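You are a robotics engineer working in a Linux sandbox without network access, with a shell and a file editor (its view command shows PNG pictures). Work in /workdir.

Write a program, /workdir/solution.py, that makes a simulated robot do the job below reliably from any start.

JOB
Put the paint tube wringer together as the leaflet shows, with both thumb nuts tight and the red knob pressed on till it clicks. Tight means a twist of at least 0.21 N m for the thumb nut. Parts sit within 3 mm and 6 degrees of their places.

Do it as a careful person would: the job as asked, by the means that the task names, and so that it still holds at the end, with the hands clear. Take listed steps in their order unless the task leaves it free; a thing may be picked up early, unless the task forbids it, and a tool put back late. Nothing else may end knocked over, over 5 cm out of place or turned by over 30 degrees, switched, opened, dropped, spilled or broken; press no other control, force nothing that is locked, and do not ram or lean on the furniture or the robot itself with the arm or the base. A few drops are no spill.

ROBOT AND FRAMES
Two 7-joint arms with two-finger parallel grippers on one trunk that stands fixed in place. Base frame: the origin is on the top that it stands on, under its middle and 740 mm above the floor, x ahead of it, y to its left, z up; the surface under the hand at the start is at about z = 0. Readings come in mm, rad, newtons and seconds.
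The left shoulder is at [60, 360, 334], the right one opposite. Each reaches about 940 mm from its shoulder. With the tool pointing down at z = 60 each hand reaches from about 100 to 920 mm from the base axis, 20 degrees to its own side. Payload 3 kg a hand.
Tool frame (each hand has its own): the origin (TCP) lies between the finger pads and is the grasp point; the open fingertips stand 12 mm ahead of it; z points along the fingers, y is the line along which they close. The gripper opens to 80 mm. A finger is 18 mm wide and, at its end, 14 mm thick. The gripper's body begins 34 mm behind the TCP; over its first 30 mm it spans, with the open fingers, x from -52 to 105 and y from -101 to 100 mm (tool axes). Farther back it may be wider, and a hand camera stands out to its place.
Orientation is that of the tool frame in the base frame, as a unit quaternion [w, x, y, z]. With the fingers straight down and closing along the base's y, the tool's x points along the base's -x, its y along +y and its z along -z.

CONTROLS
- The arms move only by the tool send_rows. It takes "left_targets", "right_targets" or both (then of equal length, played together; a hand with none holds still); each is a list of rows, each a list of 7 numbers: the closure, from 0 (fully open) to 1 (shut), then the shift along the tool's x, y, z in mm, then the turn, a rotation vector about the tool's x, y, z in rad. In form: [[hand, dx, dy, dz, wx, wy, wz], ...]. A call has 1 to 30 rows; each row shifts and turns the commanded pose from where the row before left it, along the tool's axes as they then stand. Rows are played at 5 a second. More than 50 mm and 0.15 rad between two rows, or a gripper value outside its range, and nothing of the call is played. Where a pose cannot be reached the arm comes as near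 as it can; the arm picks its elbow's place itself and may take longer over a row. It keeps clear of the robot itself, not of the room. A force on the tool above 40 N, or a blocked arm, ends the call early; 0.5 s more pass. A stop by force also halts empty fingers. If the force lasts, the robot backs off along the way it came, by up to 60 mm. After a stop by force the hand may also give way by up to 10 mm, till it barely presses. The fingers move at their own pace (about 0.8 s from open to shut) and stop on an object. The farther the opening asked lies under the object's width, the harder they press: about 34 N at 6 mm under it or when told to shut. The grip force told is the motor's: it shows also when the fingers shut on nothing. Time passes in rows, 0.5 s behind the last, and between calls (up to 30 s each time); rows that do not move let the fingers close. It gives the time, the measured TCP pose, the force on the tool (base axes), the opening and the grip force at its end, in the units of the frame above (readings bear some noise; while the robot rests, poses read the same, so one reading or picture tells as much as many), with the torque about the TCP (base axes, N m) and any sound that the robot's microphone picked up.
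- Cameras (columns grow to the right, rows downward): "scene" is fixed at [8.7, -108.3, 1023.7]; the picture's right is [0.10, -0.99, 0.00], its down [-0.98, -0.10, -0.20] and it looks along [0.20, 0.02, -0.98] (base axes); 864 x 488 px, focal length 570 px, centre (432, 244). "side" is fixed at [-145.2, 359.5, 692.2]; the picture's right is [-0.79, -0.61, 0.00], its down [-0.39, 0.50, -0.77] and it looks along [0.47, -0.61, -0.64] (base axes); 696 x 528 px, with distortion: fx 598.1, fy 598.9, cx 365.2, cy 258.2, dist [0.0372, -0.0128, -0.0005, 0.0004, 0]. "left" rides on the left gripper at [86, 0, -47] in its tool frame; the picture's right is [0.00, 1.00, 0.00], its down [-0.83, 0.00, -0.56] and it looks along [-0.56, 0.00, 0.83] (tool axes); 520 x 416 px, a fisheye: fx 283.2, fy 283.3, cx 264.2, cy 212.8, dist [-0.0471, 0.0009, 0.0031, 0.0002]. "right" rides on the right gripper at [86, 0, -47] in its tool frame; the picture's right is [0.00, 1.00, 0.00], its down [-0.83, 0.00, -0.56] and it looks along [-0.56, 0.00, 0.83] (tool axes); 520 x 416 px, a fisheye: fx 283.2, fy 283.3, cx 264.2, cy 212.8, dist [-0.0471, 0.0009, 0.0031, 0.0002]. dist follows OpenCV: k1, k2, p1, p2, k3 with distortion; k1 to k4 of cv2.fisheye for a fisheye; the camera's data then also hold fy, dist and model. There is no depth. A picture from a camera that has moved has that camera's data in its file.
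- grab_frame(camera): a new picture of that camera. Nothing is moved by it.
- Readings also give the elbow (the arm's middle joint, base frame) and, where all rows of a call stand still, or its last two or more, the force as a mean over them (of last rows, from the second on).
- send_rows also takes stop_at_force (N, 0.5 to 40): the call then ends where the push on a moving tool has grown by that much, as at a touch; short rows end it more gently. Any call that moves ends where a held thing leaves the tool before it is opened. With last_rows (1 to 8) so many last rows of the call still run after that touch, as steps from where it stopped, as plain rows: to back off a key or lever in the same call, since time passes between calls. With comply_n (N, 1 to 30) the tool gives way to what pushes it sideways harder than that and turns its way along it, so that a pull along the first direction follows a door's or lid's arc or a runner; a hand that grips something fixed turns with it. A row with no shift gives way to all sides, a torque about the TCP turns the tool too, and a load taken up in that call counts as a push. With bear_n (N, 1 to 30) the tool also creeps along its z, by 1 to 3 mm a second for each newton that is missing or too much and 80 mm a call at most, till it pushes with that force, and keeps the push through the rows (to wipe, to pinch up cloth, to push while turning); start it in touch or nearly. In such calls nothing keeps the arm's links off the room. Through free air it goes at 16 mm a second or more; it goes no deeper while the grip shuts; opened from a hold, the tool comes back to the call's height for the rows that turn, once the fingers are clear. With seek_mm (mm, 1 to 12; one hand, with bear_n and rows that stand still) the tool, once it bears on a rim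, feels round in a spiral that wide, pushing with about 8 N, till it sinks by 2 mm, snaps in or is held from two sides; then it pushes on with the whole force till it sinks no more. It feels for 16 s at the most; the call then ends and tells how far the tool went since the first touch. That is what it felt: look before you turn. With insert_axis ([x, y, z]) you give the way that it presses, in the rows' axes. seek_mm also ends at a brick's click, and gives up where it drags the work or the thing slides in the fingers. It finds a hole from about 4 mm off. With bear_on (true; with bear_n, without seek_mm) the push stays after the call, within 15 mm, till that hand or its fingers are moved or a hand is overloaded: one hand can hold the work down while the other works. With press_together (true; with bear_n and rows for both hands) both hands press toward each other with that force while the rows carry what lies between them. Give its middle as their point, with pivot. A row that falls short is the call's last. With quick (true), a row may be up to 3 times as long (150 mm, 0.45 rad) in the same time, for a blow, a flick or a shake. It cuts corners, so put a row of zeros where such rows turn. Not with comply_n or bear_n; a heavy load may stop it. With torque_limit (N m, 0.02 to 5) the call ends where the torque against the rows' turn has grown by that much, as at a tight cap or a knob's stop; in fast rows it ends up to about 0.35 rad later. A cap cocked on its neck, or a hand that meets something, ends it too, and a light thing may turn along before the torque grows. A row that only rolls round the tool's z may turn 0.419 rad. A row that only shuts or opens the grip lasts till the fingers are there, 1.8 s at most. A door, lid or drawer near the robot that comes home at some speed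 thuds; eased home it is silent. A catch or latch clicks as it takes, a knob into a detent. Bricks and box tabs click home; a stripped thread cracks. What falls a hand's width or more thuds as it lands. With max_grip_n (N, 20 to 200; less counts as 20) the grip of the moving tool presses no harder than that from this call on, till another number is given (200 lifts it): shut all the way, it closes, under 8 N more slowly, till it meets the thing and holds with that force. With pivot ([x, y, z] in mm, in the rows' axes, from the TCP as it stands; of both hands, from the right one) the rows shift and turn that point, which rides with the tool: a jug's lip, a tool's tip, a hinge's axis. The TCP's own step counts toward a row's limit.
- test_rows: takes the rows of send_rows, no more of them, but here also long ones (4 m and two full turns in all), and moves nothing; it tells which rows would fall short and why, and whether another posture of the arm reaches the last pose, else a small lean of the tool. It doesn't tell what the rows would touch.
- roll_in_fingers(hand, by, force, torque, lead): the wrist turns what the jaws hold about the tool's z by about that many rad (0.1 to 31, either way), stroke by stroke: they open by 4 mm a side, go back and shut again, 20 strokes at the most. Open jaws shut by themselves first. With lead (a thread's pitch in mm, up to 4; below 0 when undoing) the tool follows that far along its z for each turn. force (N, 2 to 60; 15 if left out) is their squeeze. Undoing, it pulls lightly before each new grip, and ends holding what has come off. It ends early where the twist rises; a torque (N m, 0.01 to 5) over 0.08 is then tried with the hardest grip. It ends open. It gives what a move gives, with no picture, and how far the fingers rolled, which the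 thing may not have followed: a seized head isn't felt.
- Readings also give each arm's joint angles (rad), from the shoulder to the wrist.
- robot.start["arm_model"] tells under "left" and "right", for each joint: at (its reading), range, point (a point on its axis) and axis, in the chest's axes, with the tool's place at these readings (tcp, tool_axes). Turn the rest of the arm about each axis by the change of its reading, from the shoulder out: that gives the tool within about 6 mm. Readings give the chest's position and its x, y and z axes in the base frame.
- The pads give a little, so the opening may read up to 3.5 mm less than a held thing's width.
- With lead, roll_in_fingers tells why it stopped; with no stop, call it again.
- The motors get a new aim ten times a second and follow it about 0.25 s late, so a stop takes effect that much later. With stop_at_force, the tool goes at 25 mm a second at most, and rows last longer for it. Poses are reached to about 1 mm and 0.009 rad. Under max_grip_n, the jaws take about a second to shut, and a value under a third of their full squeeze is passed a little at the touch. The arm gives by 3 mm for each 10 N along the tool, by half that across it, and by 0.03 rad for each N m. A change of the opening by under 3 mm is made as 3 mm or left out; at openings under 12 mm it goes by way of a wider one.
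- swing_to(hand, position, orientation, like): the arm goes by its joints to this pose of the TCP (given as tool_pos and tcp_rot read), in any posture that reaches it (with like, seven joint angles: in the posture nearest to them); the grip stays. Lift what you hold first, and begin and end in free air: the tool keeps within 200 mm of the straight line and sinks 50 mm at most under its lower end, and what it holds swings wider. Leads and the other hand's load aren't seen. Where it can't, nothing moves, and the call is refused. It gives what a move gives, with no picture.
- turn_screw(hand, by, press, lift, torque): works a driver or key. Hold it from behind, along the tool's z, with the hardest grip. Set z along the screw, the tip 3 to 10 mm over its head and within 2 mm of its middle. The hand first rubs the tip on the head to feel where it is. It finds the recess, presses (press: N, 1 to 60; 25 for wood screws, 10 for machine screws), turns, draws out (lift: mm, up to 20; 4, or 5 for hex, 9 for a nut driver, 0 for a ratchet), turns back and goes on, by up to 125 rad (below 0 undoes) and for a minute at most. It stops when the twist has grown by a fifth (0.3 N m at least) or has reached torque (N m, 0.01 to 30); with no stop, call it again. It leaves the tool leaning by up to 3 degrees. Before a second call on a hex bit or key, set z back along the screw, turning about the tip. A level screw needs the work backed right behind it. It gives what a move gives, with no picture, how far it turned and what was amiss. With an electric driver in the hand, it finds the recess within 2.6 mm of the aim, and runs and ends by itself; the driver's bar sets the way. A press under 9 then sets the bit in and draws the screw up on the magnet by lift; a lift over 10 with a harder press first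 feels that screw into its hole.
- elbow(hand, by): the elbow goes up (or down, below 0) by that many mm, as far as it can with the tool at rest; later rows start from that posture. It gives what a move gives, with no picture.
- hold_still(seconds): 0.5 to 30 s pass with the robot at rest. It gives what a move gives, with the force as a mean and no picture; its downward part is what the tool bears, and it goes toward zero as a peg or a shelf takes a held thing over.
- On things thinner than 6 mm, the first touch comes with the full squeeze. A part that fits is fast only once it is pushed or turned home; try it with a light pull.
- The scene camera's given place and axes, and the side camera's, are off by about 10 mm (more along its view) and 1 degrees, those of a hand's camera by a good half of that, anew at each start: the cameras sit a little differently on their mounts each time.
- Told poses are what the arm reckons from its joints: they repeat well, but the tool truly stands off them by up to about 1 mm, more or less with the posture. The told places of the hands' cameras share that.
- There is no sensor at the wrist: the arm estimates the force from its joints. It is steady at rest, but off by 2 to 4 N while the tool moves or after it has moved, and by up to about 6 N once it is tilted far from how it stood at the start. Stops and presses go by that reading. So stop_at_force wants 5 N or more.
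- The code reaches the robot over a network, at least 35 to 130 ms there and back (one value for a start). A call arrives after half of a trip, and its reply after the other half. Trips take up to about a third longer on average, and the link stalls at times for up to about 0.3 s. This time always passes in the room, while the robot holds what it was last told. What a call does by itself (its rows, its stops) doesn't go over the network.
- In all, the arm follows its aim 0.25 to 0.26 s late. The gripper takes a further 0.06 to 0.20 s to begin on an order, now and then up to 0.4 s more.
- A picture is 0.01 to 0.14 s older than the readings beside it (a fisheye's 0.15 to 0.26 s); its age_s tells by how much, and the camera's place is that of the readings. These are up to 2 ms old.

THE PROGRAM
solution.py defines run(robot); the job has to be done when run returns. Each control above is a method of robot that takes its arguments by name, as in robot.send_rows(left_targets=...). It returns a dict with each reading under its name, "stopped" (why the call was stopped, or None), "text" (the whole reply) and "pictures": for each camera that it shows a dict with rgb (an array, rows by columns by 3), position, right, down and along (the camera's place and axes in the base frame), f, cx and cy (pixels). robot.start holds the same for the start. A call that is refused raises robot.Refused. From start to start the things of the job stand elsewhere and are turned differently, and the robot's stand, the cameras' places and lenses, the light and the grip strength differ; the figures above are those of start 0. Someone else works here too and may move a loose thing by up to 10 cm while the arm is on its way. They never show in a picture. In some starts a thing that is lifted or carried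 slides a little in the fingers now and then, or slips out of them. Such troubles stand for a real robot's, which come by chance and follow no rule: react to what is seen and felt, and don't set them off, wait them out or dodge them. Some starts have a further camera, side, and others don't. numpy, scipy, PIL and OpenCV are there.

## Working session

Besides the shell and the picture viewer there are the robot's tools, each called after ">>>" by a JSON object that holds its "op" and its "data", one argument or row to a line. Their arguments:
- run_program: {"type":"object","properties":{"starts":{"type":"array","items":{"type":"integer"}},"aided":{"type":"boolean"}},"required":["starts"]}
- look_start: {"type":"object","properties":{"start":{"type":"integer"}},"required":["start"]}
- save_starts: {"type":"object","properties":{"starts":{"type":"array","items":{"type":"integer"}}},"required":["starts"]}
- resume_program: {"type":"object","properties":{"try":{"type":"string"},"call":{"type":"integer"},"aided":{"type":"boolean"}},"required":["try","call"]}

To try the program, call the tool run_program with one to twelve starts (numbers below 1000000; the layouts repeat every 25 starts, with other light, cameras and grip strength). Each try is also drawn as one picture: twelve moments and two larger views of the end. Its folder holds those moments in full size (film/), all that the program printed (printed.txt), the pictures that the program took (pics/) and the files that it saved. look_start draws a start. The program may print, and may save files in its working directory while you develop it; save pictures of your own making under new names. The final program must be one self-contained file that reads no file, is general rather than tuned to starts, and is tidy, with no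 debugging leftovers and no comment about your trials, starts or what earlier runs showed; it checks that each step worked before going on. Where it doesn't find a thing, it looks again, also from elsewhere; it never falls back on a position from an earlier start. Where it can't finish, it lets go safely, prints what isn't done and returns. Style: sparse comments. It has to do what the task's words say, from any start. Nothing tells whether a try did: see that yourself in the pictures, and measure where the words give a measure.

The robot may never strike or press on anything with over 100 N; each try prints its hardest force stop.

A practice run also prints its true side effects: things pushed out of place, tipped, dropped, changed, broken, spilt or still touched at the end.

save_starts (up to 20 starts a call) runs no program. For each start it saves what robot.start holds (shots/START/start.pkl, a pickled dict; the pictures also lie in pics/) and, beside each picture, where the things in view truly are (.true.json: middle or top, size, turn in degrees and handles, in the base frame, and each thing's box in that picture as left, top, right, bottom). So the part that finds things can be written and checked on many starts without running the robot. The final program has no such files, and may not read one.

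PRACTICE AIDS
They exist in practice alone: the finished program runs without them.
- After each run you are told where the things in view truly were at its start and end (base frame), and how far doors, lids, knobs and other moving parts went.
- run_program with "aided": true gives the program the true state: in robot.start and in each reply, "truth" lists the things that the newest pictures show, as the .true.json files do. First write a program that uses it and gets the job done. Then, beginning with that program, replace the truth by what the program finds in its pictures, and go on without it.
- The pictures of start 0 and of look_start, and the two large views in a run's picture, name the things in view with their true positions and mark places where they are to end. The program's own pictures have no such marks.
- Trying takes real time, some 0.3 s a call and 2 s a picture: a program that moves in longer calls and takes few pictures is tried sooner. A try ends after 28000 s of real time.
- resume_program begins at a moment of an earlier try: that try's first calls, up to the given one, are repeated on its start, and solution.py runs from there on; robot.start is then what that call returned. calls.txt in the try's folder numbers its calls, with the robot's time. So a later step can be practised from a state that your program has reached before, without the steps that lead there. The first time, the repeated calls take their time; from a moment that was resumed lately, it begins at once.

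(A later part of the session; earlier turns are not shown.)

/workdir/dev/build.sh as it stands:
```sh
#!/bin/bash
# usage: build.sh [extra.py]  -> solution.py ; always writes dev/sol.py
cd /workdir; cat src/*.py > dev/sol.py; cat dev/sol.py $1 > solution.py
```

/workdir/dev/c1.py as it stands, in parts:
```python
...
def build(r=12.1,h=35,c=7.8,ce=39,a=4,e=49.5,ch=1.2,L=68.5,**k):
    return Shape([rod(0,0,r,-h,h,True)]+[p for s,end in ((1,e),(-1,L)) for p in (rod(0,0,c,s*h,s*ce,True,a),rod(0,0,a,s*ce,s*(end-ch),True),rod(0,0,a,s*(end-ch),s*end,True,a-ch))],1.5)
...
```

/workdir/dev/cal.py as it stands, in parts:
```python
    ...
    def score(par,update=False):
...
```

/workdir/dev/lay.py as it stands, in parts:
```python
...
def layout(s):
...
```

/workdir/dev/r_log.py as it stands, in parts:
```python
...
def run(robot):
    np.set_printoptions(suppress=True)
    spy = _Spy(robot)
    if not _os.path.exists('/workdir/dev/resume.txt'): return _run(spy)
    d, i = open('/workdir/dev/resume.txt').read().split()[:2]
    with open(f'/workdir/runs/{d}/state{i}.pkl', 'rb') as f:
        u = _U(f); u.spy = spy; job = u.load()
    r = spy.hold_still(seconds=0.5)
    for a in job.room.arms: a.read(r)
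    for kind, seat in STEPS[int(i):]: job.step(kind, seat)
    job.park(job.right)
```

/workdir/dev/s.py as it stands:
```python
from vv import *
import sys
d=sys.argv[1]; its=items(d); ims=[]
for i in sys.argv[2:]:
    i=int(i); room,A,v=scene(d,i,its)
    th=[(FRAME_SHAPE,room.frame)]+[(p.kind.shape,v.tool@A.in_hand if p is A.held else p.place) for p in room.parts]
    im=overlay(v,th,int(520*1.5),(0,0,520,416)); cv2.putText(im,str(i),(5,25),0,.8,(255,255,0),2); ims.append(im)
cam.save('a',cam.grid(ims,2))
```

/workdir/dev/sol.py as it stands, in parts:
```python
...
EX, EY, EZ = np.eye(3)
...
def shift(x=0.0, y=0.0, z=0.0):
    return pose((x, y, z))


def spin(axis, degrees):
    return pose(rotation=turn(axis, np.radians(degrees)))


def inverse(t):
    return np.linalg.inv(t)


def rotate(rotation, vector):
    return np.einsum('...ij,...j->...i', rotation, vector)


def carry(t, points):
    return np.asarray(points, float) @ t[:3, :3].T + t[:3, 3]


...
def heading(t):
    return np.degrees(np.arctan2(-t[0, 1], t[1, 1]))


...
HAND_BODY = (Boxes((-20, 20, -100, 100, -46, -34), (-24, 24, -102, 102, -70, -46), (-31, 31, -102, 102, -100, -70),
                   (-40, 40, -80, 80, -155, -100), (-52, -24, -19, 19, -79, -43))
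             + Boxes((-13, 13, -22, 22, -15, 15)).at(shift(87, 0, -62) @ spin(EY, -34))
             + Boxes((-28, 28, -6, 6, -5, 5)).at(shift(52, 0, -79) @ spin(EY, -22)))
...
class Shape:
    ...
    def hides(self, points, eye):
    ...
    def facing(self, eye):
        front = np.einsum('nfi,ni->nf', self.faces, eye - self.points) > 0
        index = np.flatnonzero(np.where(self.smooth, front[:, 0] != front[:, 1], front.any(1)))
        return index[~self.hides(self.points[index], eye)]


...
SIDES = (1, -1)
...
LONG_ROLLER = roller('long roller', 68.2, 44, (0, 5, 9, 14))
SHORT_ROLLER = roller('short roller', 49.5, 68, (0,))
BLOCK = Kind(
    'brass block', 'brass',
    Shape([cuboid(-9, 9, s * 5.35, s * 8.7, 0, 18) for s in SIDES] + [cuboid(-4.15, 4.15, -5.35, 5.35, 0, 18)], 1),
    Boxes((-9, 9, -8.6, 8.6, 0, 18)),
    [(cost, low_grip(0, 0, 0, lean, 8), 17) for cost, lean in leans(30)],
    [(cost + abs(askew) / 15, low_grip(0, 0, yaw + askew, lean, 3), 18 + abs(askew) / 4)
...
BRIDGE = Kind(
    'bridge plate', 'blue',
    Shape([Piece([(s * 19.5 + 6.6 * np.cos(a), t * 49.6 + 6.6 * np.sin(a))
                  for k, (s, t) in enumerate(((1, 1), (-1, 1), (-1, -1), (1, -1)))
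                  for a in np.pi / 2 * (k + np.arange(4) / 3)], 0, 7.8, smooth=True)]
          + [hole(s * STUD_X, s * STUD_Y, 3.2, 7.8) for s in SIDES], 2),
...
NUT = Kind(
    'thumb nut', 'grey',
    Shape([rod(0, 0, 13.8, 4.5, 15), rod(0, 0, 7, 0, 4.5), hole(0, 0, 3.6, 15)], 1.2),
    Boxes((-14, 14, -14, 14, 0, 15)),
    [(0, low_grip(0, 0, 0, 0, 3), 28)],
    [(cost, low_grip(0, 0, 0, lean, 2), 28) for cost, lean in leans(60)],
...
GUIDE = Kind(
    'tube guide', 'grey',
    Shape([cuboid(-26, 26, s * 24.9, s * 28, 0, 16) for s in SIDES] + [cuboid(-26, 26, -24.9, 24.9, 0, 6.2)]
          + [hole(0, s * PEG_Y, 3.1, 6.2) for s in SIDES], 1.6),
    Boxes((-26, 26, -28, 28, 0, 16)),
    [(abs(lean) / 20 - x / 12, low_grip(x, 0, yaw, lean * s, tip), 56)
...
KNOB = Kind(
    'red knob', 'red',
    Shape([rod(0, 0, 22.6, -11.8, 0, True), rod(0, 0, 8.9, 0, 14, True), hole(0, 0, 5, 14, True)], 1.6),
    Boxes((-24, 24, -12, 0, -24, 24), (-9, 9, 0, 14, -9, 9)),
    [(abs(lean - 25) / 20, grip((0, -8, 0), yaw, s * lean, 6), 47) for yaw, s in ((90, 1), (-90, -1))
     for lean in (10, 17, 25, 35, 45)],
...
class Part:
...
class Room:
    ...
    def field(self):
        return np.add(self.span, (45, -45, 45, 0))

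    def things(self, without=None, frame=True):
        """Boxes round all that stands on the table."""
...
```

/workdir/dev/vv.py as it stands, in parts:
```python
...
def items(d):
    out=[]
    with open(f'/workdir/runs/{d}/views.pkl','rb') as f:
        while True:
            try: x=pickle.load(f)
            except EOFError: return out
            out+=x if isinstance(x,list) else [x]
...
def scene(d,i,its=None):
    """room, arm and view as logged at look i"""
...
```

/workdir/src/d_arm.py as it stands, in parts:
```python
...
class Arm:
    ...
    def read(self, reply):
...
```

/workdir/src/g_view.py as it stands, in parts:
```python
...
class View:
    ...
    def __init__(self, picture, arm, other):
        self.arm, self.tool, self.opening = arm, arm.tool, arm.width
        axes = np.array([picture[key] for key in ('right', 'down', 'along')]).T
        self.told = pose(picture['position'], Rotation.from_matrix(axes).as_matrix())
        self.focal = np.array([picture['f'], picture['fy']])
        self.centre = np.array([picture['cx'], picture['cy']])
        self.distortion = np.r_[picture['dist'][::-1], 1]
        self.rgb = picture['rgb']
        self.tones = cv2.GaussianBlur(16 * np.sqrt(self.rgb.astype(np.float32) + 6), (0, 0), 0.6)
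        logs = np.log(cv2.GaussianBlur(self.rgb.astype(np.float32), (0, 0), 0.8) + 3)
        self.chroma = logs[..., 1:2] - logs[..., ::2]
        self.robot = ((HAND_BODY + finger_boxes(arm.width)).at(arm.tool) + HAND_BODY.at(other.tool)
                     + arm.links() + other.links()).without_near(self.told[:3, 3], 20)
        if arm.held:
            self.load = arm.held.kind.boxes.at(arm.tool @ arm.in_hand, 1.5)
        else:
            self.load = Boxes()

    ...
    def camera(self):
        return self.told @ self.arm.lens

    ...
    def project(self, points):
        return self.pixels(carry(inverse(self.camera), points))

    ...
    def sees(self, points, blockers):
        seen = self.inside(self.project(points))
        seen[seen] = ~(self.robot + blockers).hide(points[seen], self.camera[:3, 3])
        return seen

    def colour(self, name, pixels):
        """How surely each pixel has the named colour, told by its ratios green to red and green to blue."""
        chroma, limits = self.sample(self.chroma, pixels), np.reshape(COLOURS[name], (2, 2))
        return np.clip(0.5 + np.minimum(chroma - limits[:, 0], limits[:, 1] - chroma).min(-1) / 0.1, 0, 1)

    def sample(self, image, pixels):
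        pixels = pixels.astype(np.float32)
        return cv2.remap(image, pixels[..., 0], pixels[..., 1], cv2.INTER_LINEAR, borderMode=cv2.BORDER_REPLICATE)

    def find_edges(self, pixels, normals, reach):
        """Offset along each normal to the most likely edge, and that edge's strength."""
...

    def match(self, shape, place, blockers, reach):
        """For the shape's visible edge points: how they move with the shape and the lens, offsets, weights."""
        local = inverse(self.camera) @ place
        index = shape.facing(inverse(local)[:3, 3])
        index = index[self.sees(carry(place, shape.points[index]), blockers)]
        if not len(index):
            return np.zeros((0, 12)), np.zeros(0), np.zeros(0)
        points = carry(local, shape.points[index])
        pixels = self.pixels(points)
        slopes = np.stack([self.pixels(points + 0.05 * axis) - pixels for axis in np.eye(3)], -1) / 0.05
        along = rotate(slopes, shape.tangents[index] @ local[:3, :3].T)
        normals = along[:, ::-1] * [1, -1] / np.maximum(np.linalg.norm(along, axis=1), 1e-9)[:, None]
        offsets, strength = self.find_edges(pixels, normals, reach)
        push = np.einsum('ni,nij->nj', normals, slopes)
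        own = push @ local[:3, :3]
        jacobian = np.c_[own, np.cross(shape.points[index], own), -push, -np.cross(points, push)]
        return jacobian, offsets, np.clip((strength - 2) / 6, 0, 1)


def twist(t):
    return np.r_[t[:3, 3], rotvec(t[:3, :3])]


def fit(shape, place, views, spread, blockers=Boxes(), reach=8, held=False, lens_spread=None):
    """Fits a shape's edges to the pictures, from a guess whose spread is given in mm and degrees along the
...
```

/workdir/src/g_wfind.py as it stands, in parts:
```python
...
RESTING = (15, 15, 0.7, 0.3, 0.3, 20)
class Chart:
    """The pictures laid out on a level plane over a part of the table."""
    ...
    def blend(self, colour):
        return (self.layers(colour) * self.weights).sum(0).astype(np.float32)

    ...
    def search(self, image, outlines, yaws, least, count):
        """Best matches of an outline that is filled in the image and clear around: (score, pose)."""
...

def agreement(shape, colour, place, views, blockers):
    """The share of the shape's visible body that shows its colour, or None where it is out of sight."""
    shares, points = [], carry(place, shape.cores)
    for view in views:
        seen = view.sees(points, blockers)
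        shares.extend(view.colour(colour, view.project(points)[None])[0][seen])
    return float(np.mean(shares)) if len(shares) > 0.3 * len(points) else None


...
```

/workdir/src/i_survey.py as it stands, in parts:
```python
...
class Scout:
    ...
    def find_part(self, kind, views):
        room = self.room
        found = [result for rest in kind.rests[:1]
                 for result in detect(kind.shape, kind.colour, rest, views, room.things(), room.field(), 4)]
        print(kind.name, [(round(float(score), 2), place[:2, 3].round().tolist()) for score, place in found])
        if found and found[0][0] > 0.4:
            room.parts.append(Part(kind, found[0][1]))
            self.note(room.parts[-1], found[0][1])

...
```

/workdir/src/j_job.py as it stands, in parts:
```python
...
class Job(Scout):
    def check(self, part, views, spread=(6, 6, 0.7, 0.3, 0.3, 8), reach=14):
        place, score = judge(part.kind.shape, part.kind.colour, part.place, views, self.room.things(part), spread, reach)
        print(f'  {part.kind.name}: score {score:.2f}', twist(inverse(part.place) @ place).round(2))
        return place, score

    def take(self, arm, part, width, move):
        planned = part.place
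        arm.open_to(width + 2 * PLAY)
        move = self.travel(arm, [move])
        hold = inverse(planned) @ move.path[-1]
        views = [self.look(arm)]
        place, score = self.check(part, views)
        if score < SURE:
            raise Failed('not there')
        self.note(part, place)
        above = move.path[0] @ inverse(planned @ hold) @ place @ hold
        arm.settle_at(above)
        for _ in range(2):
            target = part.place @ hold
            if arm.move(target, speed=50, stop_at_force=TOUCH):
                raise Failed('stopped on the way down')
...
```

View /workdir/out/a.png

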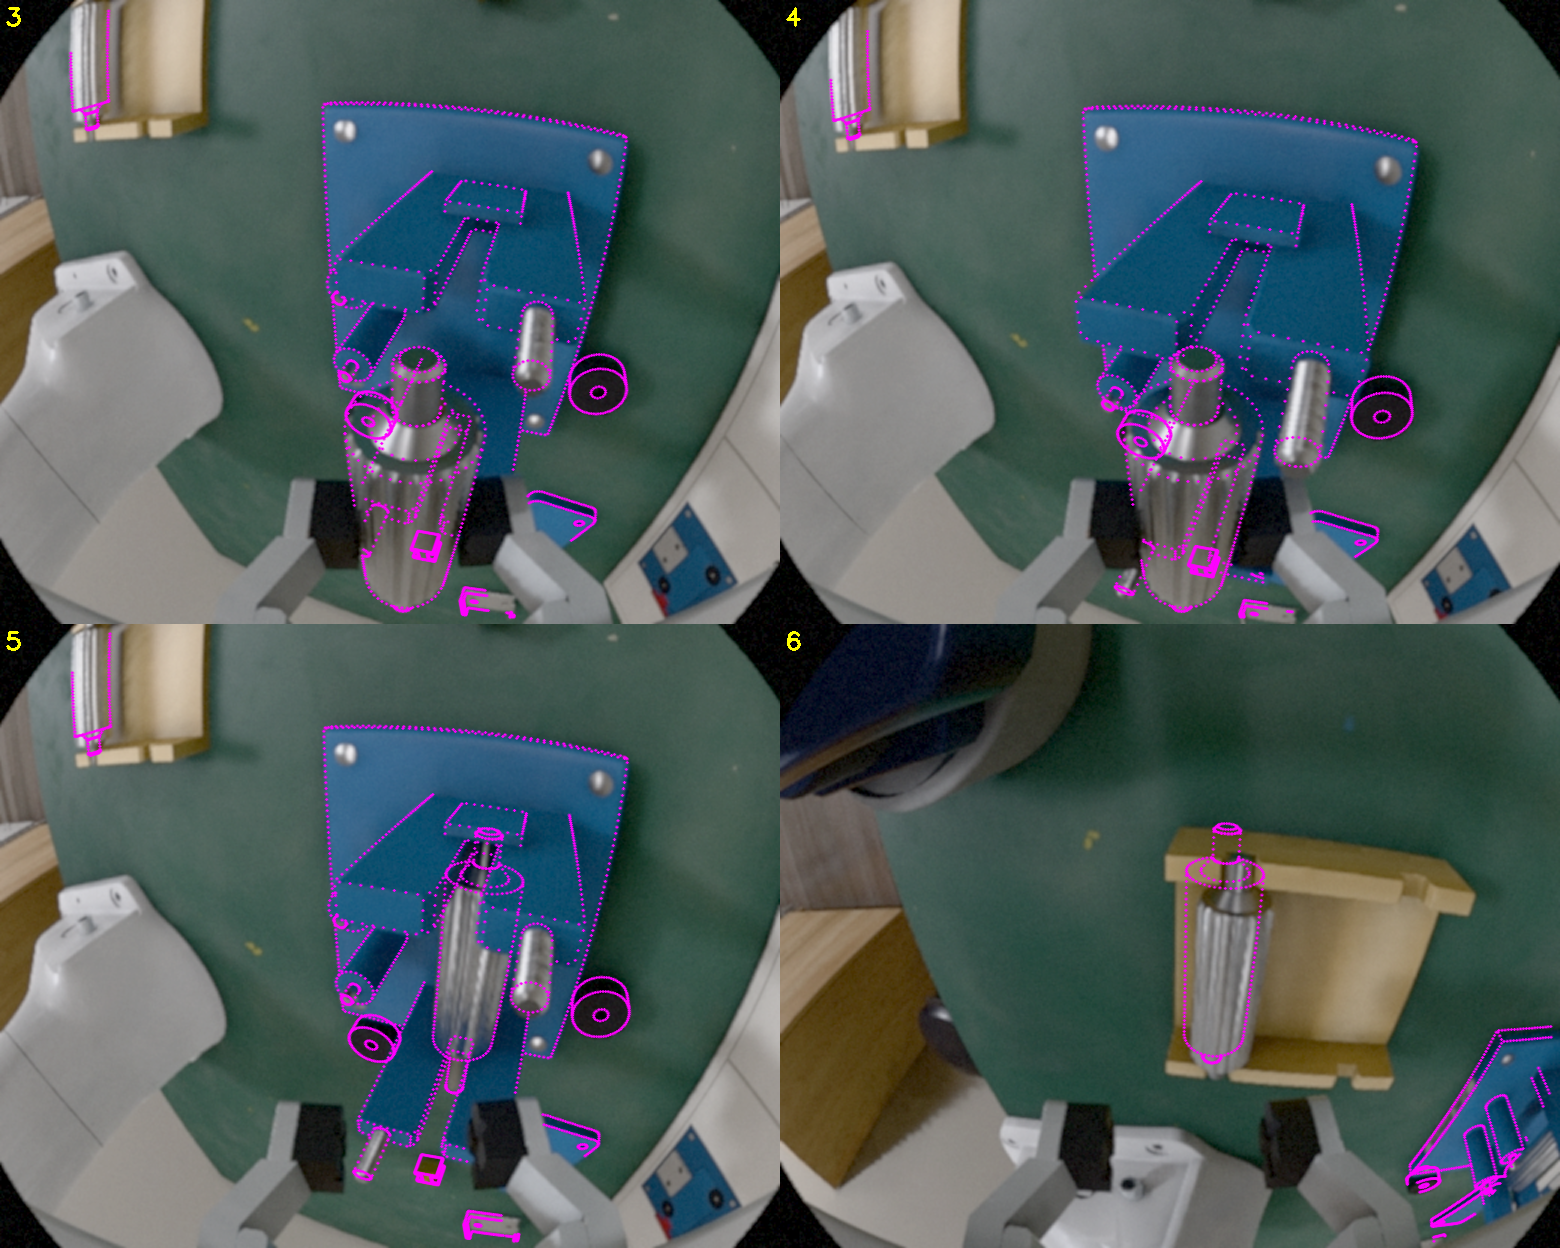

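```bash
cd /workdir; python - <<'E'
p='src/g_view.py'; s=open(p).read()
s=s.replace('''        self.robot = ((HAND_BODY''','''        dx, dy = (cv2.Sobel(self.tones, -1, *order) / 8 for order in ((1, 0), (0, 1)))
        tensor = np.stack([(dx * dx).sum(-1), 2 * (dx * dy).sum(-1), (dy * dy).sum(-1)], -1)
        self.lines = cv2.GaussianBlur(tensor / (tensor[..., :1] + tensor[..., 2:] + 36), (0, 0), 0.8)
        self.robot = ((HAND_BODY''')
old=s[s.index("    def match("):s.index("def twist(")]
new='''    def outline(self, shape, place, blockers):
        """The shape's visible edge points: index, place and slopes of the projection, normals in the picture."""
        local = inverse(self.camera) @ place
        index = shape.facing(inverse(local)[:3, 3])
        index = index[self.sees(carry(place, shape.points[index]), blockers)]
        points = carry(local, shape.points[index])
        slopes = np.stack([self.pixels(points + 0.05 * axis) - self.pixels(points) for axis in np.eye(3)], -1) / 0.05
        along = rotate(slopes, shape.tangents[index] @ local[:3, :3].T)
        return index, points, slopes, along[:, ::-1] * [1, -1] / np.maximum(np.linalg.norm(along, axis=1), 1e-9)[:, None]

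    def match(self, shape, place, blockers, reach):
        """For the shape's visible edge points: how they move with the shape and the lens, offsets, weights."""
        index, points, slopes, normals = self.outline(shape, place, blockers)
        if not len(index):
            return np.zeros((0, 12)), np.zeros(0), np.zeros(0)
        offsets, strength = self.find_edges(self.pixels(points), normals, reach)
        push = np.einsum('ni,nij->nj', normals, slopes)
        own = push @ (inverse(self.camera) @ place)[:3, :3]
        jacobian = np.c_[own, np.cross(shape.points[index], own), -push, -np.cross(points, push)]
        return jacobian, offsets, np.clip((strength - 2) / 6, 0, 1)

    def evidence(self, shape, colour, place, shifts, blockers):
        """For the shape moved by each shift: sums and counts of edges along it, its colour in it and round it."""
        index, points, slopes, normals = (column[::1 + len(column) // 150] for column in self.outline(shape, place, blockers))
        cores = carry(place, shape.cores)
        cores = cores[self.sees(cores, blockers)]
        if len(index) < 6 or len(cores) < 3:
            return np.zeros((2, 3, len(shifts)))
        pixels = self.project(carry(self.camera, points) + shifts[:, None])
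        edges = (self.sample(self.lines, pixels) * np.c_[normals[:, 0] ** 2, normals.prod(1), normals[:, 1] ** 2]).sum(-1)
        back, aside = inverse(place) @ self.camera, rotate(np.linalg.pinv(slopes), 3 * normals)
        rim = [(pixels + 3 * side * normals)[:, ~shape.hides(carry(back, 3 * (points + side * aside)), back[:3, 3])]
               for side in SIDES]
        layers = (edges, self.colour(colour, self.project(cores + shifts[:, None])),
                  self.colour(colour, np.concatenate(rim + [pixels[:, :1]], 1)))
        return np.array([[layer.sum(1) for layer in layers], [np.full(len(shifts), layer.shape[1]) for layer in layers]])


'''
s=s.replace(old,new); open(p,'w').write(s)
p='src/g_wfind.py'; s=open(p).read()
old=s[s.index("def agreement("):]
new='''def likeness(shape, colour, place, views, blockers, shifts=np.zeros((1, 3))):
    """For each shift: the share of edges and how much the shape's colour stands out from what is round it."""
    sums, counts = np.sum([view.evidence(shape, colour, place, shifts, blockers + view.load) for view in views], 0)
    edges, within, around = sums / np.maximum(counts, 1)
    return edges, np.maximum(within - 0.6 * around, 0)


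def judge(shape, colour, place, views, blockers, spread, reach):
    """Fits a shape and tells how well edges and colour bear it out, from 0 to 1."""
    place, edges = fit(shape, place, views, spread, blockers, reach)
    return place, np.sqrt(edges * likeness(shape, colour, place, views, blockers)[1][0])


def locate(shape, colour, guess, views, blockers, distance, angle):
    """The best place on the same level within that distance and turn of a guess, and its score."""
    middle = carry(guess, shape.middle)
    step = min(np.linalg.norm(view.camera[:3, 3] - middle) for view in views) / 120
    steps = step * np.arange(-np.ceil(distance / step), np.ceil(distance / step) + 1)
    shifts = np.array([(x, y, 0) for x in steps for y in steps])
    turns = int(angle / min(12, 1.5 * np.degrees(step / shape.radius)))
    tries = []
    for yaw in np.linspace(-angle, angle, 2 * turns + 1) if turns else [0]:
        place = shift(*middle) @ spin(EZ, yaw) @ shift(*-middle) @ guess
        scores = np.prod(likeness(shape, colour, place, views, blockers, shifts), 0)
        tries.append((scores.max(), shift(*shifts[scores.argmax()]) @ place))
    tries.sort(key=lambda result: -result[0])
    return max((judge(shape, colour, place, views, blockers, RESTING, 4) for _, place in tries[:3]), key=lambda result: result[1])


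def nearest(views, point, blockers, count=3):
    return sorted((view for view in views if view.sees(point[None], blockers + view.load)[0]),
                  key=lambda view: np.linalg.norm(view.camera[:3, 3] - point))[:count]


def detect(shape, colour, rest, views, blockers, span, count):
    """Places where a thing of this shape and colour may rest, as (place, score), the likeliest first."""
    chart = Chart(views, blockers, span, carry(rest, shape.middle)[2])
    outlines = [carry(rest, solid.corners)[:, :2] for solid in shape.solids]
    found = []
    for guess in chart.search(chart.blend(colour), outlines, range(0, 360, 15), 0.25, count):
        near = nearest(views, carry(guess @ rest, shape.middle), blockers)
        if near:
            found.append(locate(shape, colour, guess @ rest, near, blockers, 14, 180))
    return sorted(found, key=lambda result: -result[1])


'''
s=s.replace(old,new); open(p,'w').write(s)
p='src/i_survey.py'; s=open(p).read()
s=s.replace("for score, place in found])","for place, score in found])").replace("found[0][0] > 0.4","found[0][1] > 0.4").replace("Part(kind, found[0][1])","Part(kind, found[0][0])").replace("room.parts[-1], found[0][1])","room.parts[-1], found[0][0])")
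open(p,'w').write(s)
p='src/j_job.py'; s=open(p).read()
s=s.replace('''        place, score = self.check(part, views)
''','''        place, score = locate(part.kind.shape, part.kind.colour, part.place, views, self.room.things(part), 12, 20)
        print(f'  {part.kind.name}: score {score:.2f}', twist(inverse(part.place) @ place).round(2))
''')
open(p,'w').write(s)
E
dev/build.sh dev/r_log.py; cd dev; cat > v7.py <<'E'
from vv import *
import sys,time
def near_truth(room0,kind,place):
    c=[p for p in room0.parts if p.kind is kind]
    p=min(c,key=lambda p:np.linalg.norm(p.place[:2,3]-place[:2,3])); return p.place
for d in sys.argv[1:]:
    its=items(d); room,A,_=scene(d,10,its); room0=layout(int(d.split('start')[1])%25)
    views=[]
    for i in range(10):
        _,B,v=scene(d,i,its); B.lens=A.lens; views.append(v)
    room.parts=[]; room.cradle=room.chock=None
    for kind in (LONG_ROLLER, SHORT_ROLLER, KNOB, BRIDGE, GUIDE, BLOCK, BLOCK, NUT, NUT):
        t=time.time(); f=detect(kind.shape,kind.colour,kind.rests[0],views,room.things(),room.field(),4)
        T=near_truth(room0,kind,f[0][0])
        print(kind.name,(f[0][0][:3,3]-T[:3,3]).round(1),round((heading(f[0][0])-heading(T)+180)%360-180),[(round(float(s),2),*p[:2,3].round().tolist()) for p,s in f],'%.1fs'%(time.time()-t))
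        room.parts.append(Part(kind,f[0][0]))
        if kind is LONG_ROLLER: room.cradle=f[0][0]@shift(-28)
        if kind is KNOB: room.chock=f[0][0]
E
python v7.py 009_start2 011_start2
```

```text
long roller [-1.4  0.4  0.1] 0 [(0.72, 146.0, -130.0), (0.55, 88.0, -125.0), (0.46, 439.0, -159.0), (0.39, 447.0, -259.0)] 14.8s
short roller [-4.4  2.4 -3. ] 179 [(0.69, 88.0, -125.0), (0.48, 439.0, -151.0), (0.36, 465.0, -332.0), (0.33, 48.0, -445.0)] 11.8s
red knob [-0.5  2.1 -0.9] 1 [(0.75, 342.0, -41.0), (0.75, 342.0, -41.0), (0.75, 342.0, -41.0), (0.75, 341.0, -41.0)] 5.6s
bridge plate [ 0.5  0.2 -1.3] 0 [(0.95, 375.0, -446.0), (0.64, 372.0, -459.0), (0.58, 379.0, -429.0)] 9.3s
tube guide [ 0.7  1.6 -3. ] -179 [(0.72, 378.0, -603.0), (0.69, 377.0, -604.0), (0.67, 377.0, -604.0), (0.45, 382.0, -603.0)] 7.4s
brass block [-0.2  2.1  0. ] -178 [(0.77, 300.0, -118.0), (0.77, 300.0, -118.0), (0.73, 301.0, -489.0), (0.73, 301.0, -489.0)] 4.8s
brass block [ 0.7 -0.  -0.9] -179 [(0.73, 301.0, -489.0), (0.73, 301.0, -489.0), (0.36, 159.0, -159.0)] 4.0s
thumb nut [-0.3  1.7 -1.5] -169 [(0.81, 370.0, -283.0), (0.81, 257.0, -340.0), (0.59, 62.0, -442.0), (0.57, 68.0, -436.0)] 4.6s
thumb nut [-0.3  0.7 -3.1] -19 [(0.81, 257.0, -340.0), (0.59, 62.0, -442.0), (0.57, 68.0, -436.0), (0.42, 83.0, -426.0)] 3.4s
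long roller [-0.4  1.1 -0.4] 0 [(0.73, 147.0, -129.0), (0.57, 89.0, -124.0), (0.36, 447.0, -333.0), (0.36, 444.0, -146.0)] 13.3s
short roller [-4.3  3.1 -3. ] 0 [(0.73, 88.0, -124.0), (0.38, 47.0, -440.0), (0.38, 438.0, -141.0), (0.36, 464.0, -333.0)] 9.9s
red knob [ 0.5  1.7 -1.2] 1 [(0.74, 343.0, -41.0), (0.74, 342.0, -41.0), (0.74, 342.0, -41.0), (0.74, 342.0, -41.0)] 5.3s
bridge plate [-0.2  0.3 -0.6] 180 [(0.9, 375.0, -446.0), (0.62, 378.0, -432.0), (0.59, 372.0, -459.0)] 7.7s
tube guide [-0.5  0.9 -1. ] -179 [(0.67, 377.0, -604.0), (0.66, 377.0, -604.0), (0.52, 374.0, -599.0), (0.44, 381.0, -604.0)] 6.3s
brass block [ 0.4  2.1 -0.4] -179 [(0.76, 300.0, -118.0), (0.59, 300.0, -488.0), (0.37, 155.0, -156.0), (0.36, 97.0, -171.0)] 4.6s
brass block [-0.2  1.3  0. ] -174 [(0.59, 300.0, -488.0), (0.37, 155.0, -156.0), (0.36, 97.0, -171.0), (0.35, 107.0, -172.0)] 4.5s
thumb nut [-0.6  1.4 -1.6] -3 [(0.8, 369.0, -284.0), (0.8, 256.0, -340.0), (0.53, 70.0, -444.0), (0.39, 447.0, -192.0)] 4.1s
thumb nut [-0.5  1.3 -2.3] -33 [(0.8, 256.0, -340.0), (0.62, 63.0, -441.0), (0.53, 70.0, -444.0), (0.39, 447.0, -192.0)] 3.6s
```

```bash
cd /workdir; sed -i 's/^RESTING = .*/RESTING = (15, 15, 0.2, 0.1, 0.1, 20)/' src/g_wfind.py; echo "015_start2 1" > dev/resume.txt; dev/build.sh dev/r_log.py; grep -n "" runs/015_start2/calls.txt | sed -n '1,3p;66,75p'
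```

```text
1:1 1.2 s send_rows
2:2 3.6 s swing_to
3:3 5.4 s swing_to
66:66 88.5 s send_rows
67:67 92.3 s send_rows
68:68 93.7 s send_rows
69:69 96.8 s send_rows
70:70 97.8 s hold_still
71:71 97.9 s grab_frame
72:72 100.3 s send_rows
73:73 103.3 s swing_to
74:74 105.8 s swing_to
75:75 107.1 s swing_to
```

```bash
cd /workdir; sed -i "s#    d, i = open('/workdir/dev/resume.txt').read().split()\[:2\]#    d, i, n = open('/workdir/dev/resume.txt').read().split(); spy.n = int(n)#" dev/r_log.py; cat > dev/res.sh <<'E'
#!/bin/bash
# res.sh TRY STEP CALL | res.sh (fresh)
cd /workdir; if [ -n "$1" ]; then echo "$1 $2 $3" > dev/resume.txt; else rm -f dev/resume.txt; fi; dev/build.sh dev/r_log.py
E
chmod +x dev/res.sh; dev/res.sh 015_start2 1 71
```

```text
(no output)
```

>>> {"op": "resume_program", "data": {
  "try": "015_start2",
  "call": 71,
  "aided": true
}}

```text
start 2: the program crashed; ended at 213 s after 101 calls; force stops 0; side effects: none; picture: runs/016_start2/film.png
truly, at the start (base frame, mm): long axle roller middle [147.0, -140.0, 24.0], turned -4.0 degrees; short axle roller middle [92.0, -127.0, 24.0], turned -4.0 degrees; brass pressure block middle [300.0, -120.0, 9.0], turned -53.0 degrees; brass pressure block middle [300.0, -489.0, 9.0], turned -82.0 degrees; bridge plate middle [375.0, -446.0, 4.0], turned -103.0 degrees; tube guide middle [377.0, -605.0, 8.0], turned -170.0 degrees; thumb nut middle [370.0, -285.0, 8.0], turned -160.0 degrees; thumb nut middle [257.0, -341.0, 8.0], turned -86.0 degrees; red hand knob middle [342.0, -42.0, 29.0], turned 91.0 degrees; wringer leaflet middle [546.0, -292.0, 133.0], turned -85.0 degrees; wheel chock middle [342.0, -29.0, 12.0], turned -89.0 degrees
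truly, at the end (base frame, mm): long axle roller middle [310.0, -260.0, 44.0], turned 0.0 degrees; short axle roller middle [310.0, -249.0, 68.0], turned -180.0 degrees; brass pressure block middle [310.0, -204.0, 81.0], turned -90.0 degrees; brass pressure block middle [279.0, -408.0, 9.0], turned -85.0 degrees; bridge plate middle [375.0, -446.0, 4.0], turned -103.0 degrees; tube guide middle [377.0, -605.0, 8.0], turned -170.0 degrees; thumb nut middle [370.0, -285.0, 8.0], turned -160.0 degrees; thumb nut middle [257.0, -341.0, 8.0], turned -86.0 degrees; red hand knob middle [342.0, -42.0, 29.0], turned 91.0 degrees; wringer leaflet middle [546.0, -292.0, 133.0], turned -85.0 degrees; roller cradle middle [120.0, -129.0, 14.0], turned -94.0 degrees; wheel chock middle [342.0, -29.0, 12.0], turned -89.0 degrees; pink mold half middle [306.0, 508.0, 13.0], turned -87.0 degrees; mold board middle [310.0, 680.0, 45.0], turned -90.0 degrees; blue mold half middle [216.0, 508.0, 10.0], turned -87.0 degrees; pressure plate middle [399.0, 455.0, 5.0], turned -92.0 degrees
5 21.5] [ 0.9  0.2 -2.5]
#6   short roller: score 0.91 [ 0.07 -1.03  0.97 -0.04 -0.06  0.  ]
[step 2 call 112] brass block right 2.5 at 144.5
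#7   brass block: score 0.91 [ 0.19  1.18  0.01 -0.   -0.   -0.02]
#8   brass block: score 0.89 [ 0.6  -0.03  1.33  0.    0.01  0.  ]
#9   brass block: score 0.88 [-0.16 -0.03 -0.05  0.    0.01 -0.  ]
  width 16.4 32.1 [-0.7 -1.6 -4.7]
#10   in hand: share 0.70 [-0.95  1.02  0.26] [ 1.3 -1.7 -0.9] width 16.4
#11   in hand: share 0.65 [ 0.18 -0.1  -0.05] [-1.  -0.7  0.9] width 16.4
  frame: share 0.70 [ 0.   -0.38  0.54  0.    0.    0.  ]
#12   in hand: share 0.73 [0.27 0.13 0.17] [-0.1  0.9  0.2] width 16.4
  frame: share 0.65 [-0.05 -0.28  0.64  0.    0.    0.  ]
  in: stopped in row 5 (right hand): the force on the tool changed by as much as was asked; the commanded pose now lies on the row's line, as far along as the tool got [ 0.7  0.6 11.1] [-0.5 -0.7 -3.3]
#13   brass block: score 0.73 [ 3.27  0.79 -2.31  0.02 -0.1   0.01]
[step 3 call 151] brass block right 3.0 at 187.9
#14   brass block: score 0.80 [ 0.27 -0.39  0.03  0.   -0.   -0.03]
#15   brass block: score 0.79 [ 0.08 -0.3   0.53  0.    0.01  0.  ]
  width 16.4 32.0 [-1.  -1.1 -1.1]
#16   in hand: share 0.66 [-0.83 -1.41 -0.07] [ 0.4 -1.2  1.1] width 16.4
R Traceback (most recent call last):
  File "<frozen runpy>", line 203, in _run_module_as_main
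  File "<frozen runpy>", line 88, in _run_code
  File "solution.py", line 1362, in run
    for kind, seat in STEPS[int(i):]: job.step(kind, seat)
                                      ~~~~~~~~^^^^^^^^^^^^
  File "solution.py", line 1350, in _saved
    return _step(self, kind, seat)
  File "solution.py", line 1298, in step
    self.mount(arm, part, seat, width)
    ~~~~~~~~~~^^^^^^^^^^^^^^^^^^^^^^^^
  File "solution.py", line 1253, in mount
    move = self.travel(arm, best_moves(space, ranked_paths(space, seat_paths(room.frame @ seat, kind, hold)), arm.q))
  File "solution.py", line 1054, in travel
    arm.swing(q, move.path[0])
    ~~~~~~~~~^^^^^^^^^^^^^^^^^
  File "solution.py", line 440, in swing
    self.swing(line[5])
    ~~~~~~~~~~^^^^^^^^^
  File "solution.py", line 435, in swing
    raise Failed(f'the {self.side} arm was stopped: {self.reply["stopped"]}')
<run_path>.Failed: the right arm was stopped: stopped (right hand): the held thing left the tool; the commanded pose is now the measured one
```

```bash
cd /workdir; head -22 runs/016_start2/printed.txt; grep -A1 "stop_at_force" runs/016_start2/log.txt | grep -o "right_tool_pos[^|]*\|right_wrist_force[^|]*\|stopped[^|]*" | paste -s | cut -c1-1800; cd dev; python s.py 016_start2 4 5 12 13 15 16
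```

```text
[step 1 call 72] short roller right 4.7 at 98.5
#0   short roller: score 0.71 [-3.96  8.54  0.25  0.    0.   -0.01]
#1   short roller: score 0.62 [-0.27 -0.69  1.91  0.   -0.    0.  ]
#2   short roller: score 0.65 [ 0.01  0.07 -0.06  0.   -0.   -0.  ]
  width 23.1 32.3 [-1.7 -2.2 -1.8]
#3   in hand: share 0.39 [-0.98 -0.77 -0.06] [ 0.1 -0.   1.8] width 23.1
#4   in hand: share 0.39 [0.04 0.36 0.16] [ 0.1 -0.8 -0.2] width 22.9
  frame: share 0.71 [-0.58 -0.13  0.78  0.   -0.    0.  ]
#5   in hand: share 0.45 [-0.07  0.1   0.05] [-0.6  0.3 -0.2] width 22.9
  frame: share 0.68 [-0.45 -0.01  1.18  0.   -0.    0.  ]
  in: stopped in row 5 (right hand): the force on the tool changed by as much as was asked; the commanded pose now lies on the row's line, as far along as the tool got [ 0.3  0.5 21.5] [ 0.9  0.2 -2.5]
#6   short roller: score 0.91 [ 0.07 -1.03  0.97 -0.04 -0.06  0.  ]
[step 2 call 112] brass block right 2.5 at 144.5
#7   brass block: score 0.91 [ 0.19  1.18  0.01 -0.   -0.   -0.02]
#8   brass block: score 0.89 [ 0.6  -0.03  1.33  0.    0.01  0.  ]
#9   brass block: score 0.88 [-0.16 -0.03 -0.05  0.    0.01 -0.  ]
  width 16.4 32.1 [-0.7 -1.6 -4.7]
#10   in hand: share 0.70 [-0.95  1.02  0.26] [ 1.3 -1.7 -0.9] width 16.4
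#11   in hand: share 0.65 [ 0.18 -0.1  -0.05] [-1.  -0.7  0.9] width 16.4
  frame: share 0.70 [ 0.   -0.38  0.54  0.    0.    0.  ]
#12   in hand: share 0.73 [0.27 0.13 0.17] [-0.1  0.9  0.2] width 16.4
  frame: share 0.65 [-0.05 -0.28  0.64  0.    0.    0.  ]
right_tool_pos: [92.8, -127.1, 26.8] 	right_wrist_force: [-1.1, -0.2, 0.1] 	right_tool_pos: [93.1, -126.3, 28.1] 	right_wrist_force: [-1.1, -1.5, -2.4] 	right_tool_pos: [308.5, -250.5, 120.5] 	right_wrist_force: [-0.3, 0.4, -1.9] 	right_tool_pos: [308.8, -250.8, 104.5] 	right_wrist_force: [-0.3, -1.9, -2.0] 	right_tool_pos: [309.1, -250.2, 94.9] 	right_wrist_force: [0.9, 0.2, -2.5] 	stopped in row 5 (right hand): the force on the tool changed by as much as was asked; the commanded pose now lie	right_tool_pos: [308.9, -251.6, 121.1] 	right_wrist_force: [-1.2, -1.3, -2.2] 	right_tool_pos: [302.2, -118.8, 20.6] 	right_wrist_force: [1.7, -0.2, -1.7] 	right_tool_pos: [302.0, -117.7, 22.5] 	right_wrist_force: [-0.7, -1.6, -4.9] 	right_tool_pos: [312.0, -205.2, 139.3] 	right_wrist_force: [2.2, -1.2, -3.3] 	right_tool_pos: [312.3, -204.6, 116.5] 	right_wrist_force: [1.5, -1.0, -1.9] 	right_tool_pos: [313.5, -204.4, 108.2] 	right_wrist_force: [-0.5, -0.7, -3.3] 	stopped in row 5 (right hand): the force on the tool changed by as much as was asked; the commanded pose now 	right_tool_pos: [312.9, -205.7, 140.1] 	right_wrist_force: [-0.4, -1.0, -2.6] 	right_tool_pos: [298.1, -488.2, 22.1] 	right_wrist_force: [-1.2, -1.1, -1.1] 
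```

View /workdir/out/a.png

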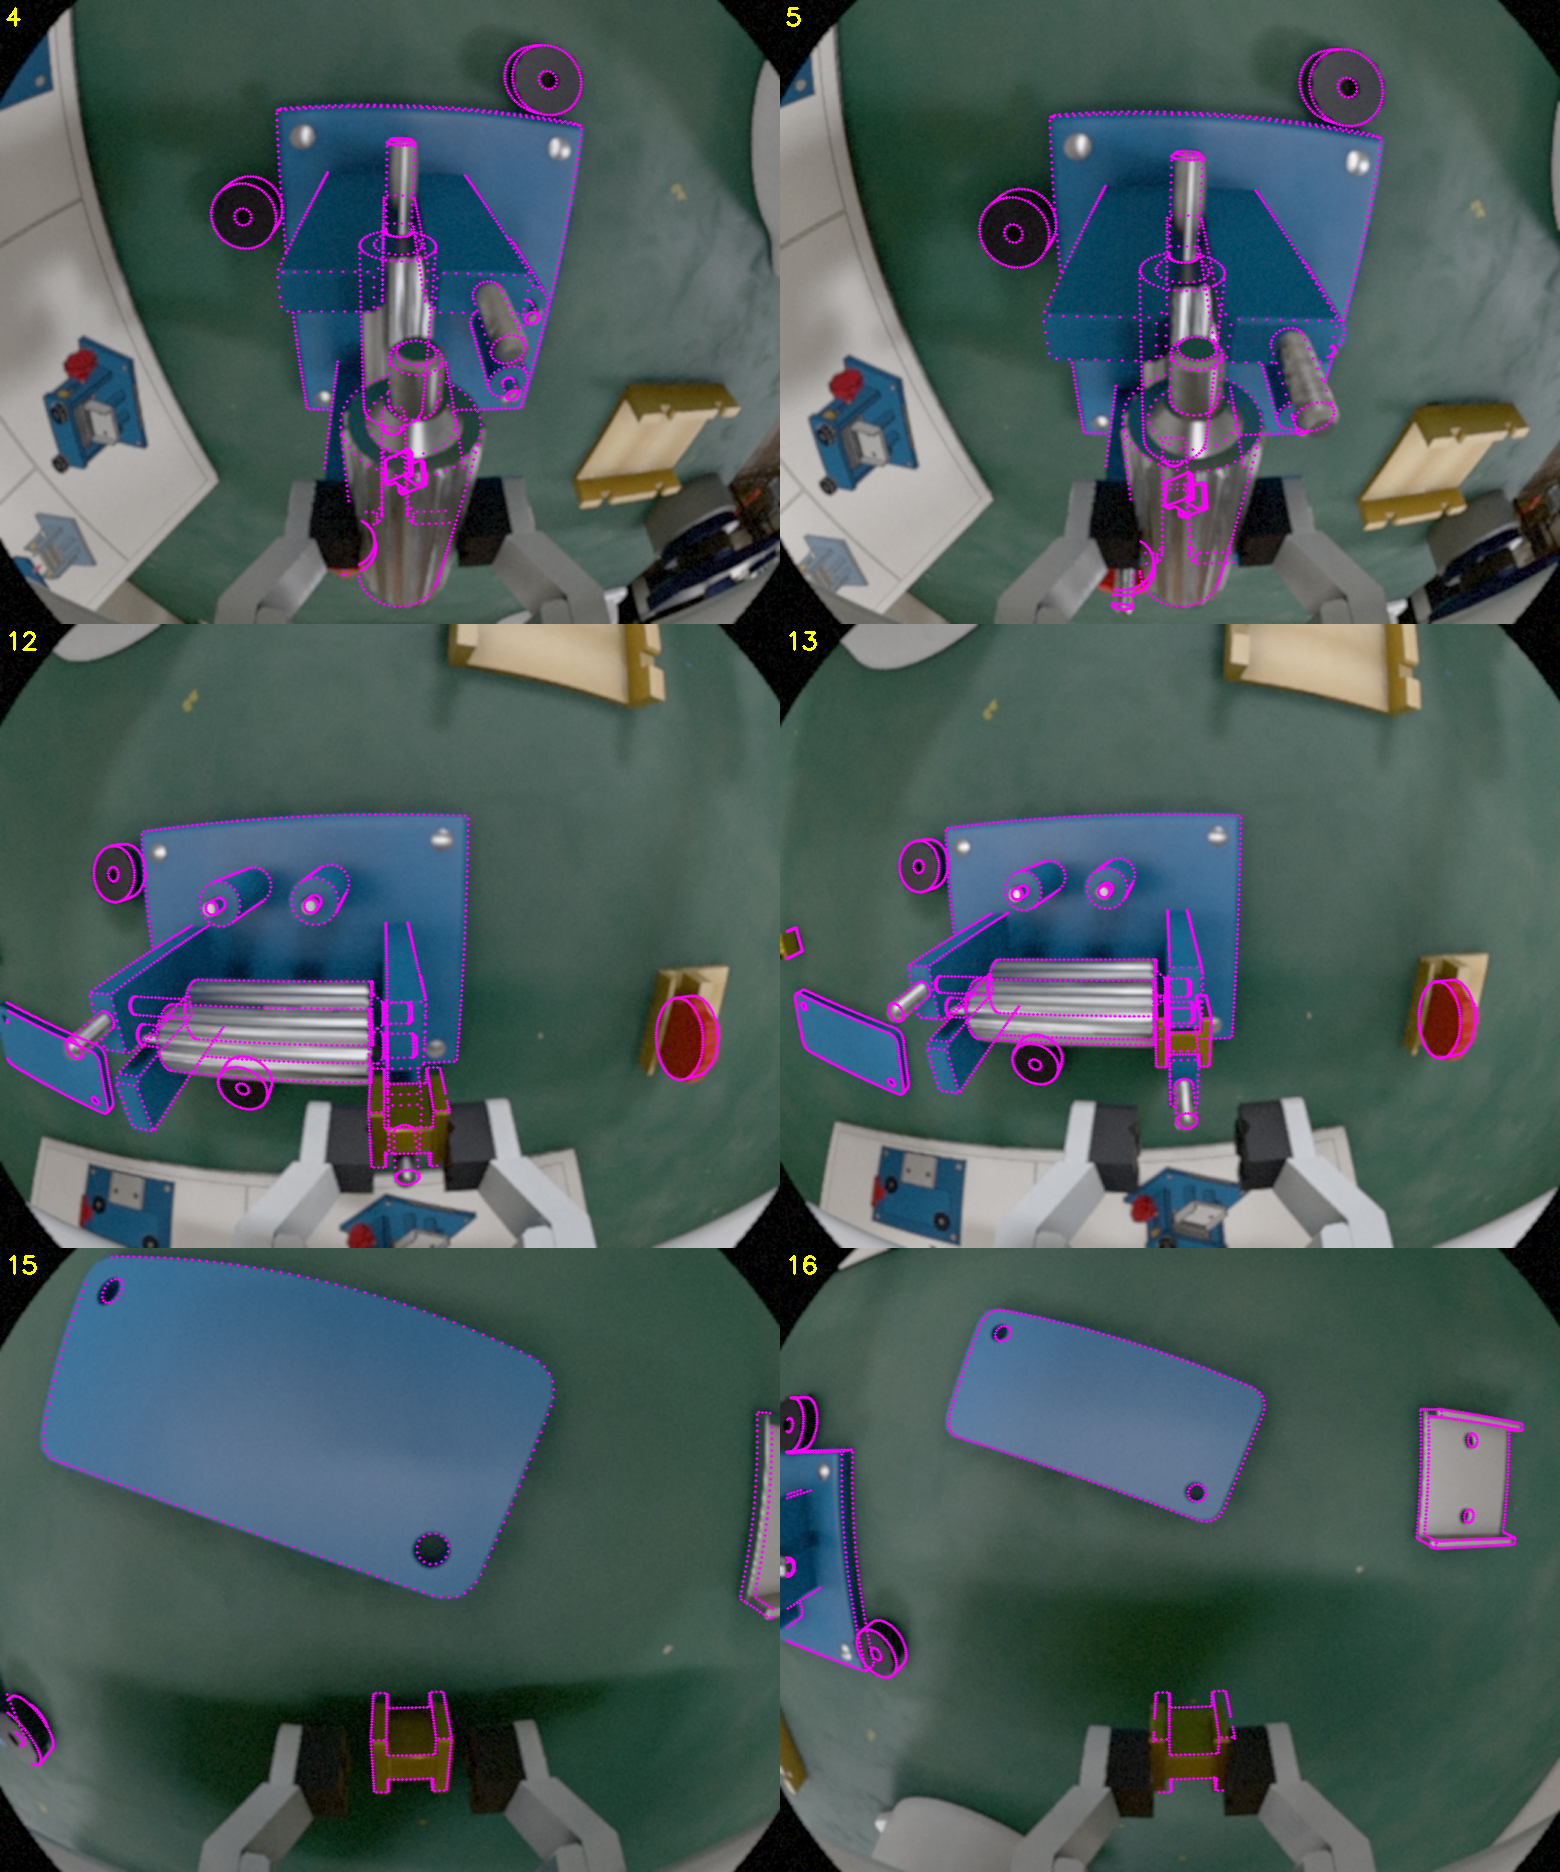

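```bash
cd /workdir; tail -8 runs/016_start2/log.txt | sed 's/left_[^|]*|//g; s/chest[^|]*|//g' | cut -c1-700; cd dev; python - <<'E'
from vv import *
its=items('016_start2')
print(its[12][2][:3])
E
```

```text
    clock: 209.6 |         right_tool_pos: [298.2, -488.0, 92.2] | right_tcp_rot: [-0.009, 0.989, 0.07, 0.129] | right_wrist_force: [-2.3, -1.0, -3.5] | right_moment: [0.15, -0.15, -0.08] | right_gripper_width: 16.4 | right_finger_force: 31.7 | right_joint angles: [1.347, -0.155, -2.267, 2.808, -2.361, -0.154, -1.841] | right_elbow: [99.1, -472.2, 638.1] | right joints allow a turn about the tool's z of: [1.047, -2.443] |  chest axes: [[1.0, 0.0, 0.0], [0.0, 1.0, 0.0], [0.0, 0.0, 1.0]]
169 hold_still {'seconds': 0.5} 
    clock: 210.7 |          right_tool_pos: [298.2, -488.0, 92.1] | right_tcp_rot: [-0.009, 0.989, 0.07, 0.129] | right_wrist_force: [-2.3, -1.0, -3.5] | right_mean force: [-2.21, -0.99, -3.58] | right_moment: [0.16, -0.16, -0.08] | right_gripper_width: 16.4 | right_finger_force: 31.8 | right_joint angles: [1.347, -0.155, -2.267, 2.808, -2.361, -0.154, -1.841] | right_elbow: [98.9, -473.0, 637.9] |  chest axes: [[1.0, 0.0, 0.0], [0.0, 1.0, 0.0], [0.0, 0.0, 1.0]]
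170 grab_frame {'camera': 'right'} 
    taken
REFUSED swing_to {'hand': 'right', 'position': [308.2931928412963, -294.7125175744034, 139.0552362035106], 'orientation': [0.007093931096908089, 0.9894153793800909, 0.003326969769623259, 0.14489932525686527], 'like': [2.500477780321832, 0.3050459663837377, -2.42153953062487, 2.887895173122963, -2.4357301645683993, -0.25096328169841975, -0.5877399999999975]} it found no way there; nothing moved
171 swing_to 'orientation': [0.005425459156211467, 0.9936103092300542, 0.03909718727286602, 0.10573801460236863], 'like': [1.923738890160916, 0.07502298319186887, -2.344269765312435, 2.8479475865614816, -2.3983650822842, -0.2024816408492099, -1.2143699999999988]} 
    clock: 212.7 |         right_tool_pos: [316.7, -400.4, 108.6] | right_tcp_rot: [0.003, 0.994, 0.039, 0.105] | right_wrist_force: [-2.0, -0.4, -2.7] | right_moment: [0.12, -0.11, -0.04] | right_gripper_width: 0.0 | right_finger_force: 22.9 | right_joint angles: [1.785, 0.073, -2.271, 2.866, -2.288, -0.206, -1.389] | right_elbow: [127.9, -376.1, 653.1] |   stopped (right hand): the held thing left the tool; the commanded pose is now the measured one
[{'name': 'long axle roller', 'centre': [310.0, -260.0, 44.0], 'size': [24.0, 24.0, 118.0], 'yaw': 0.0, 'tilt': 90, 'foot_top_z': [27.0, 60.0]}, {'name': 'short axle roller', 'centre': [310.0, -249.0, 68.0], 'size': [24.0, 24.0, 99.0], 'yaw': -180.0, 'tilt': 90, 'foot_top_z': [52.0, 84.0]}, {'name': 'brass pressure block', 'centre': [309.0, -204.0, 104.0], 'size': [17.0, 18.0, 18.0], 'yaw': -89.0, 'tilt': 3, 'foot_top_z': [94.0, 113.0]}]
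```

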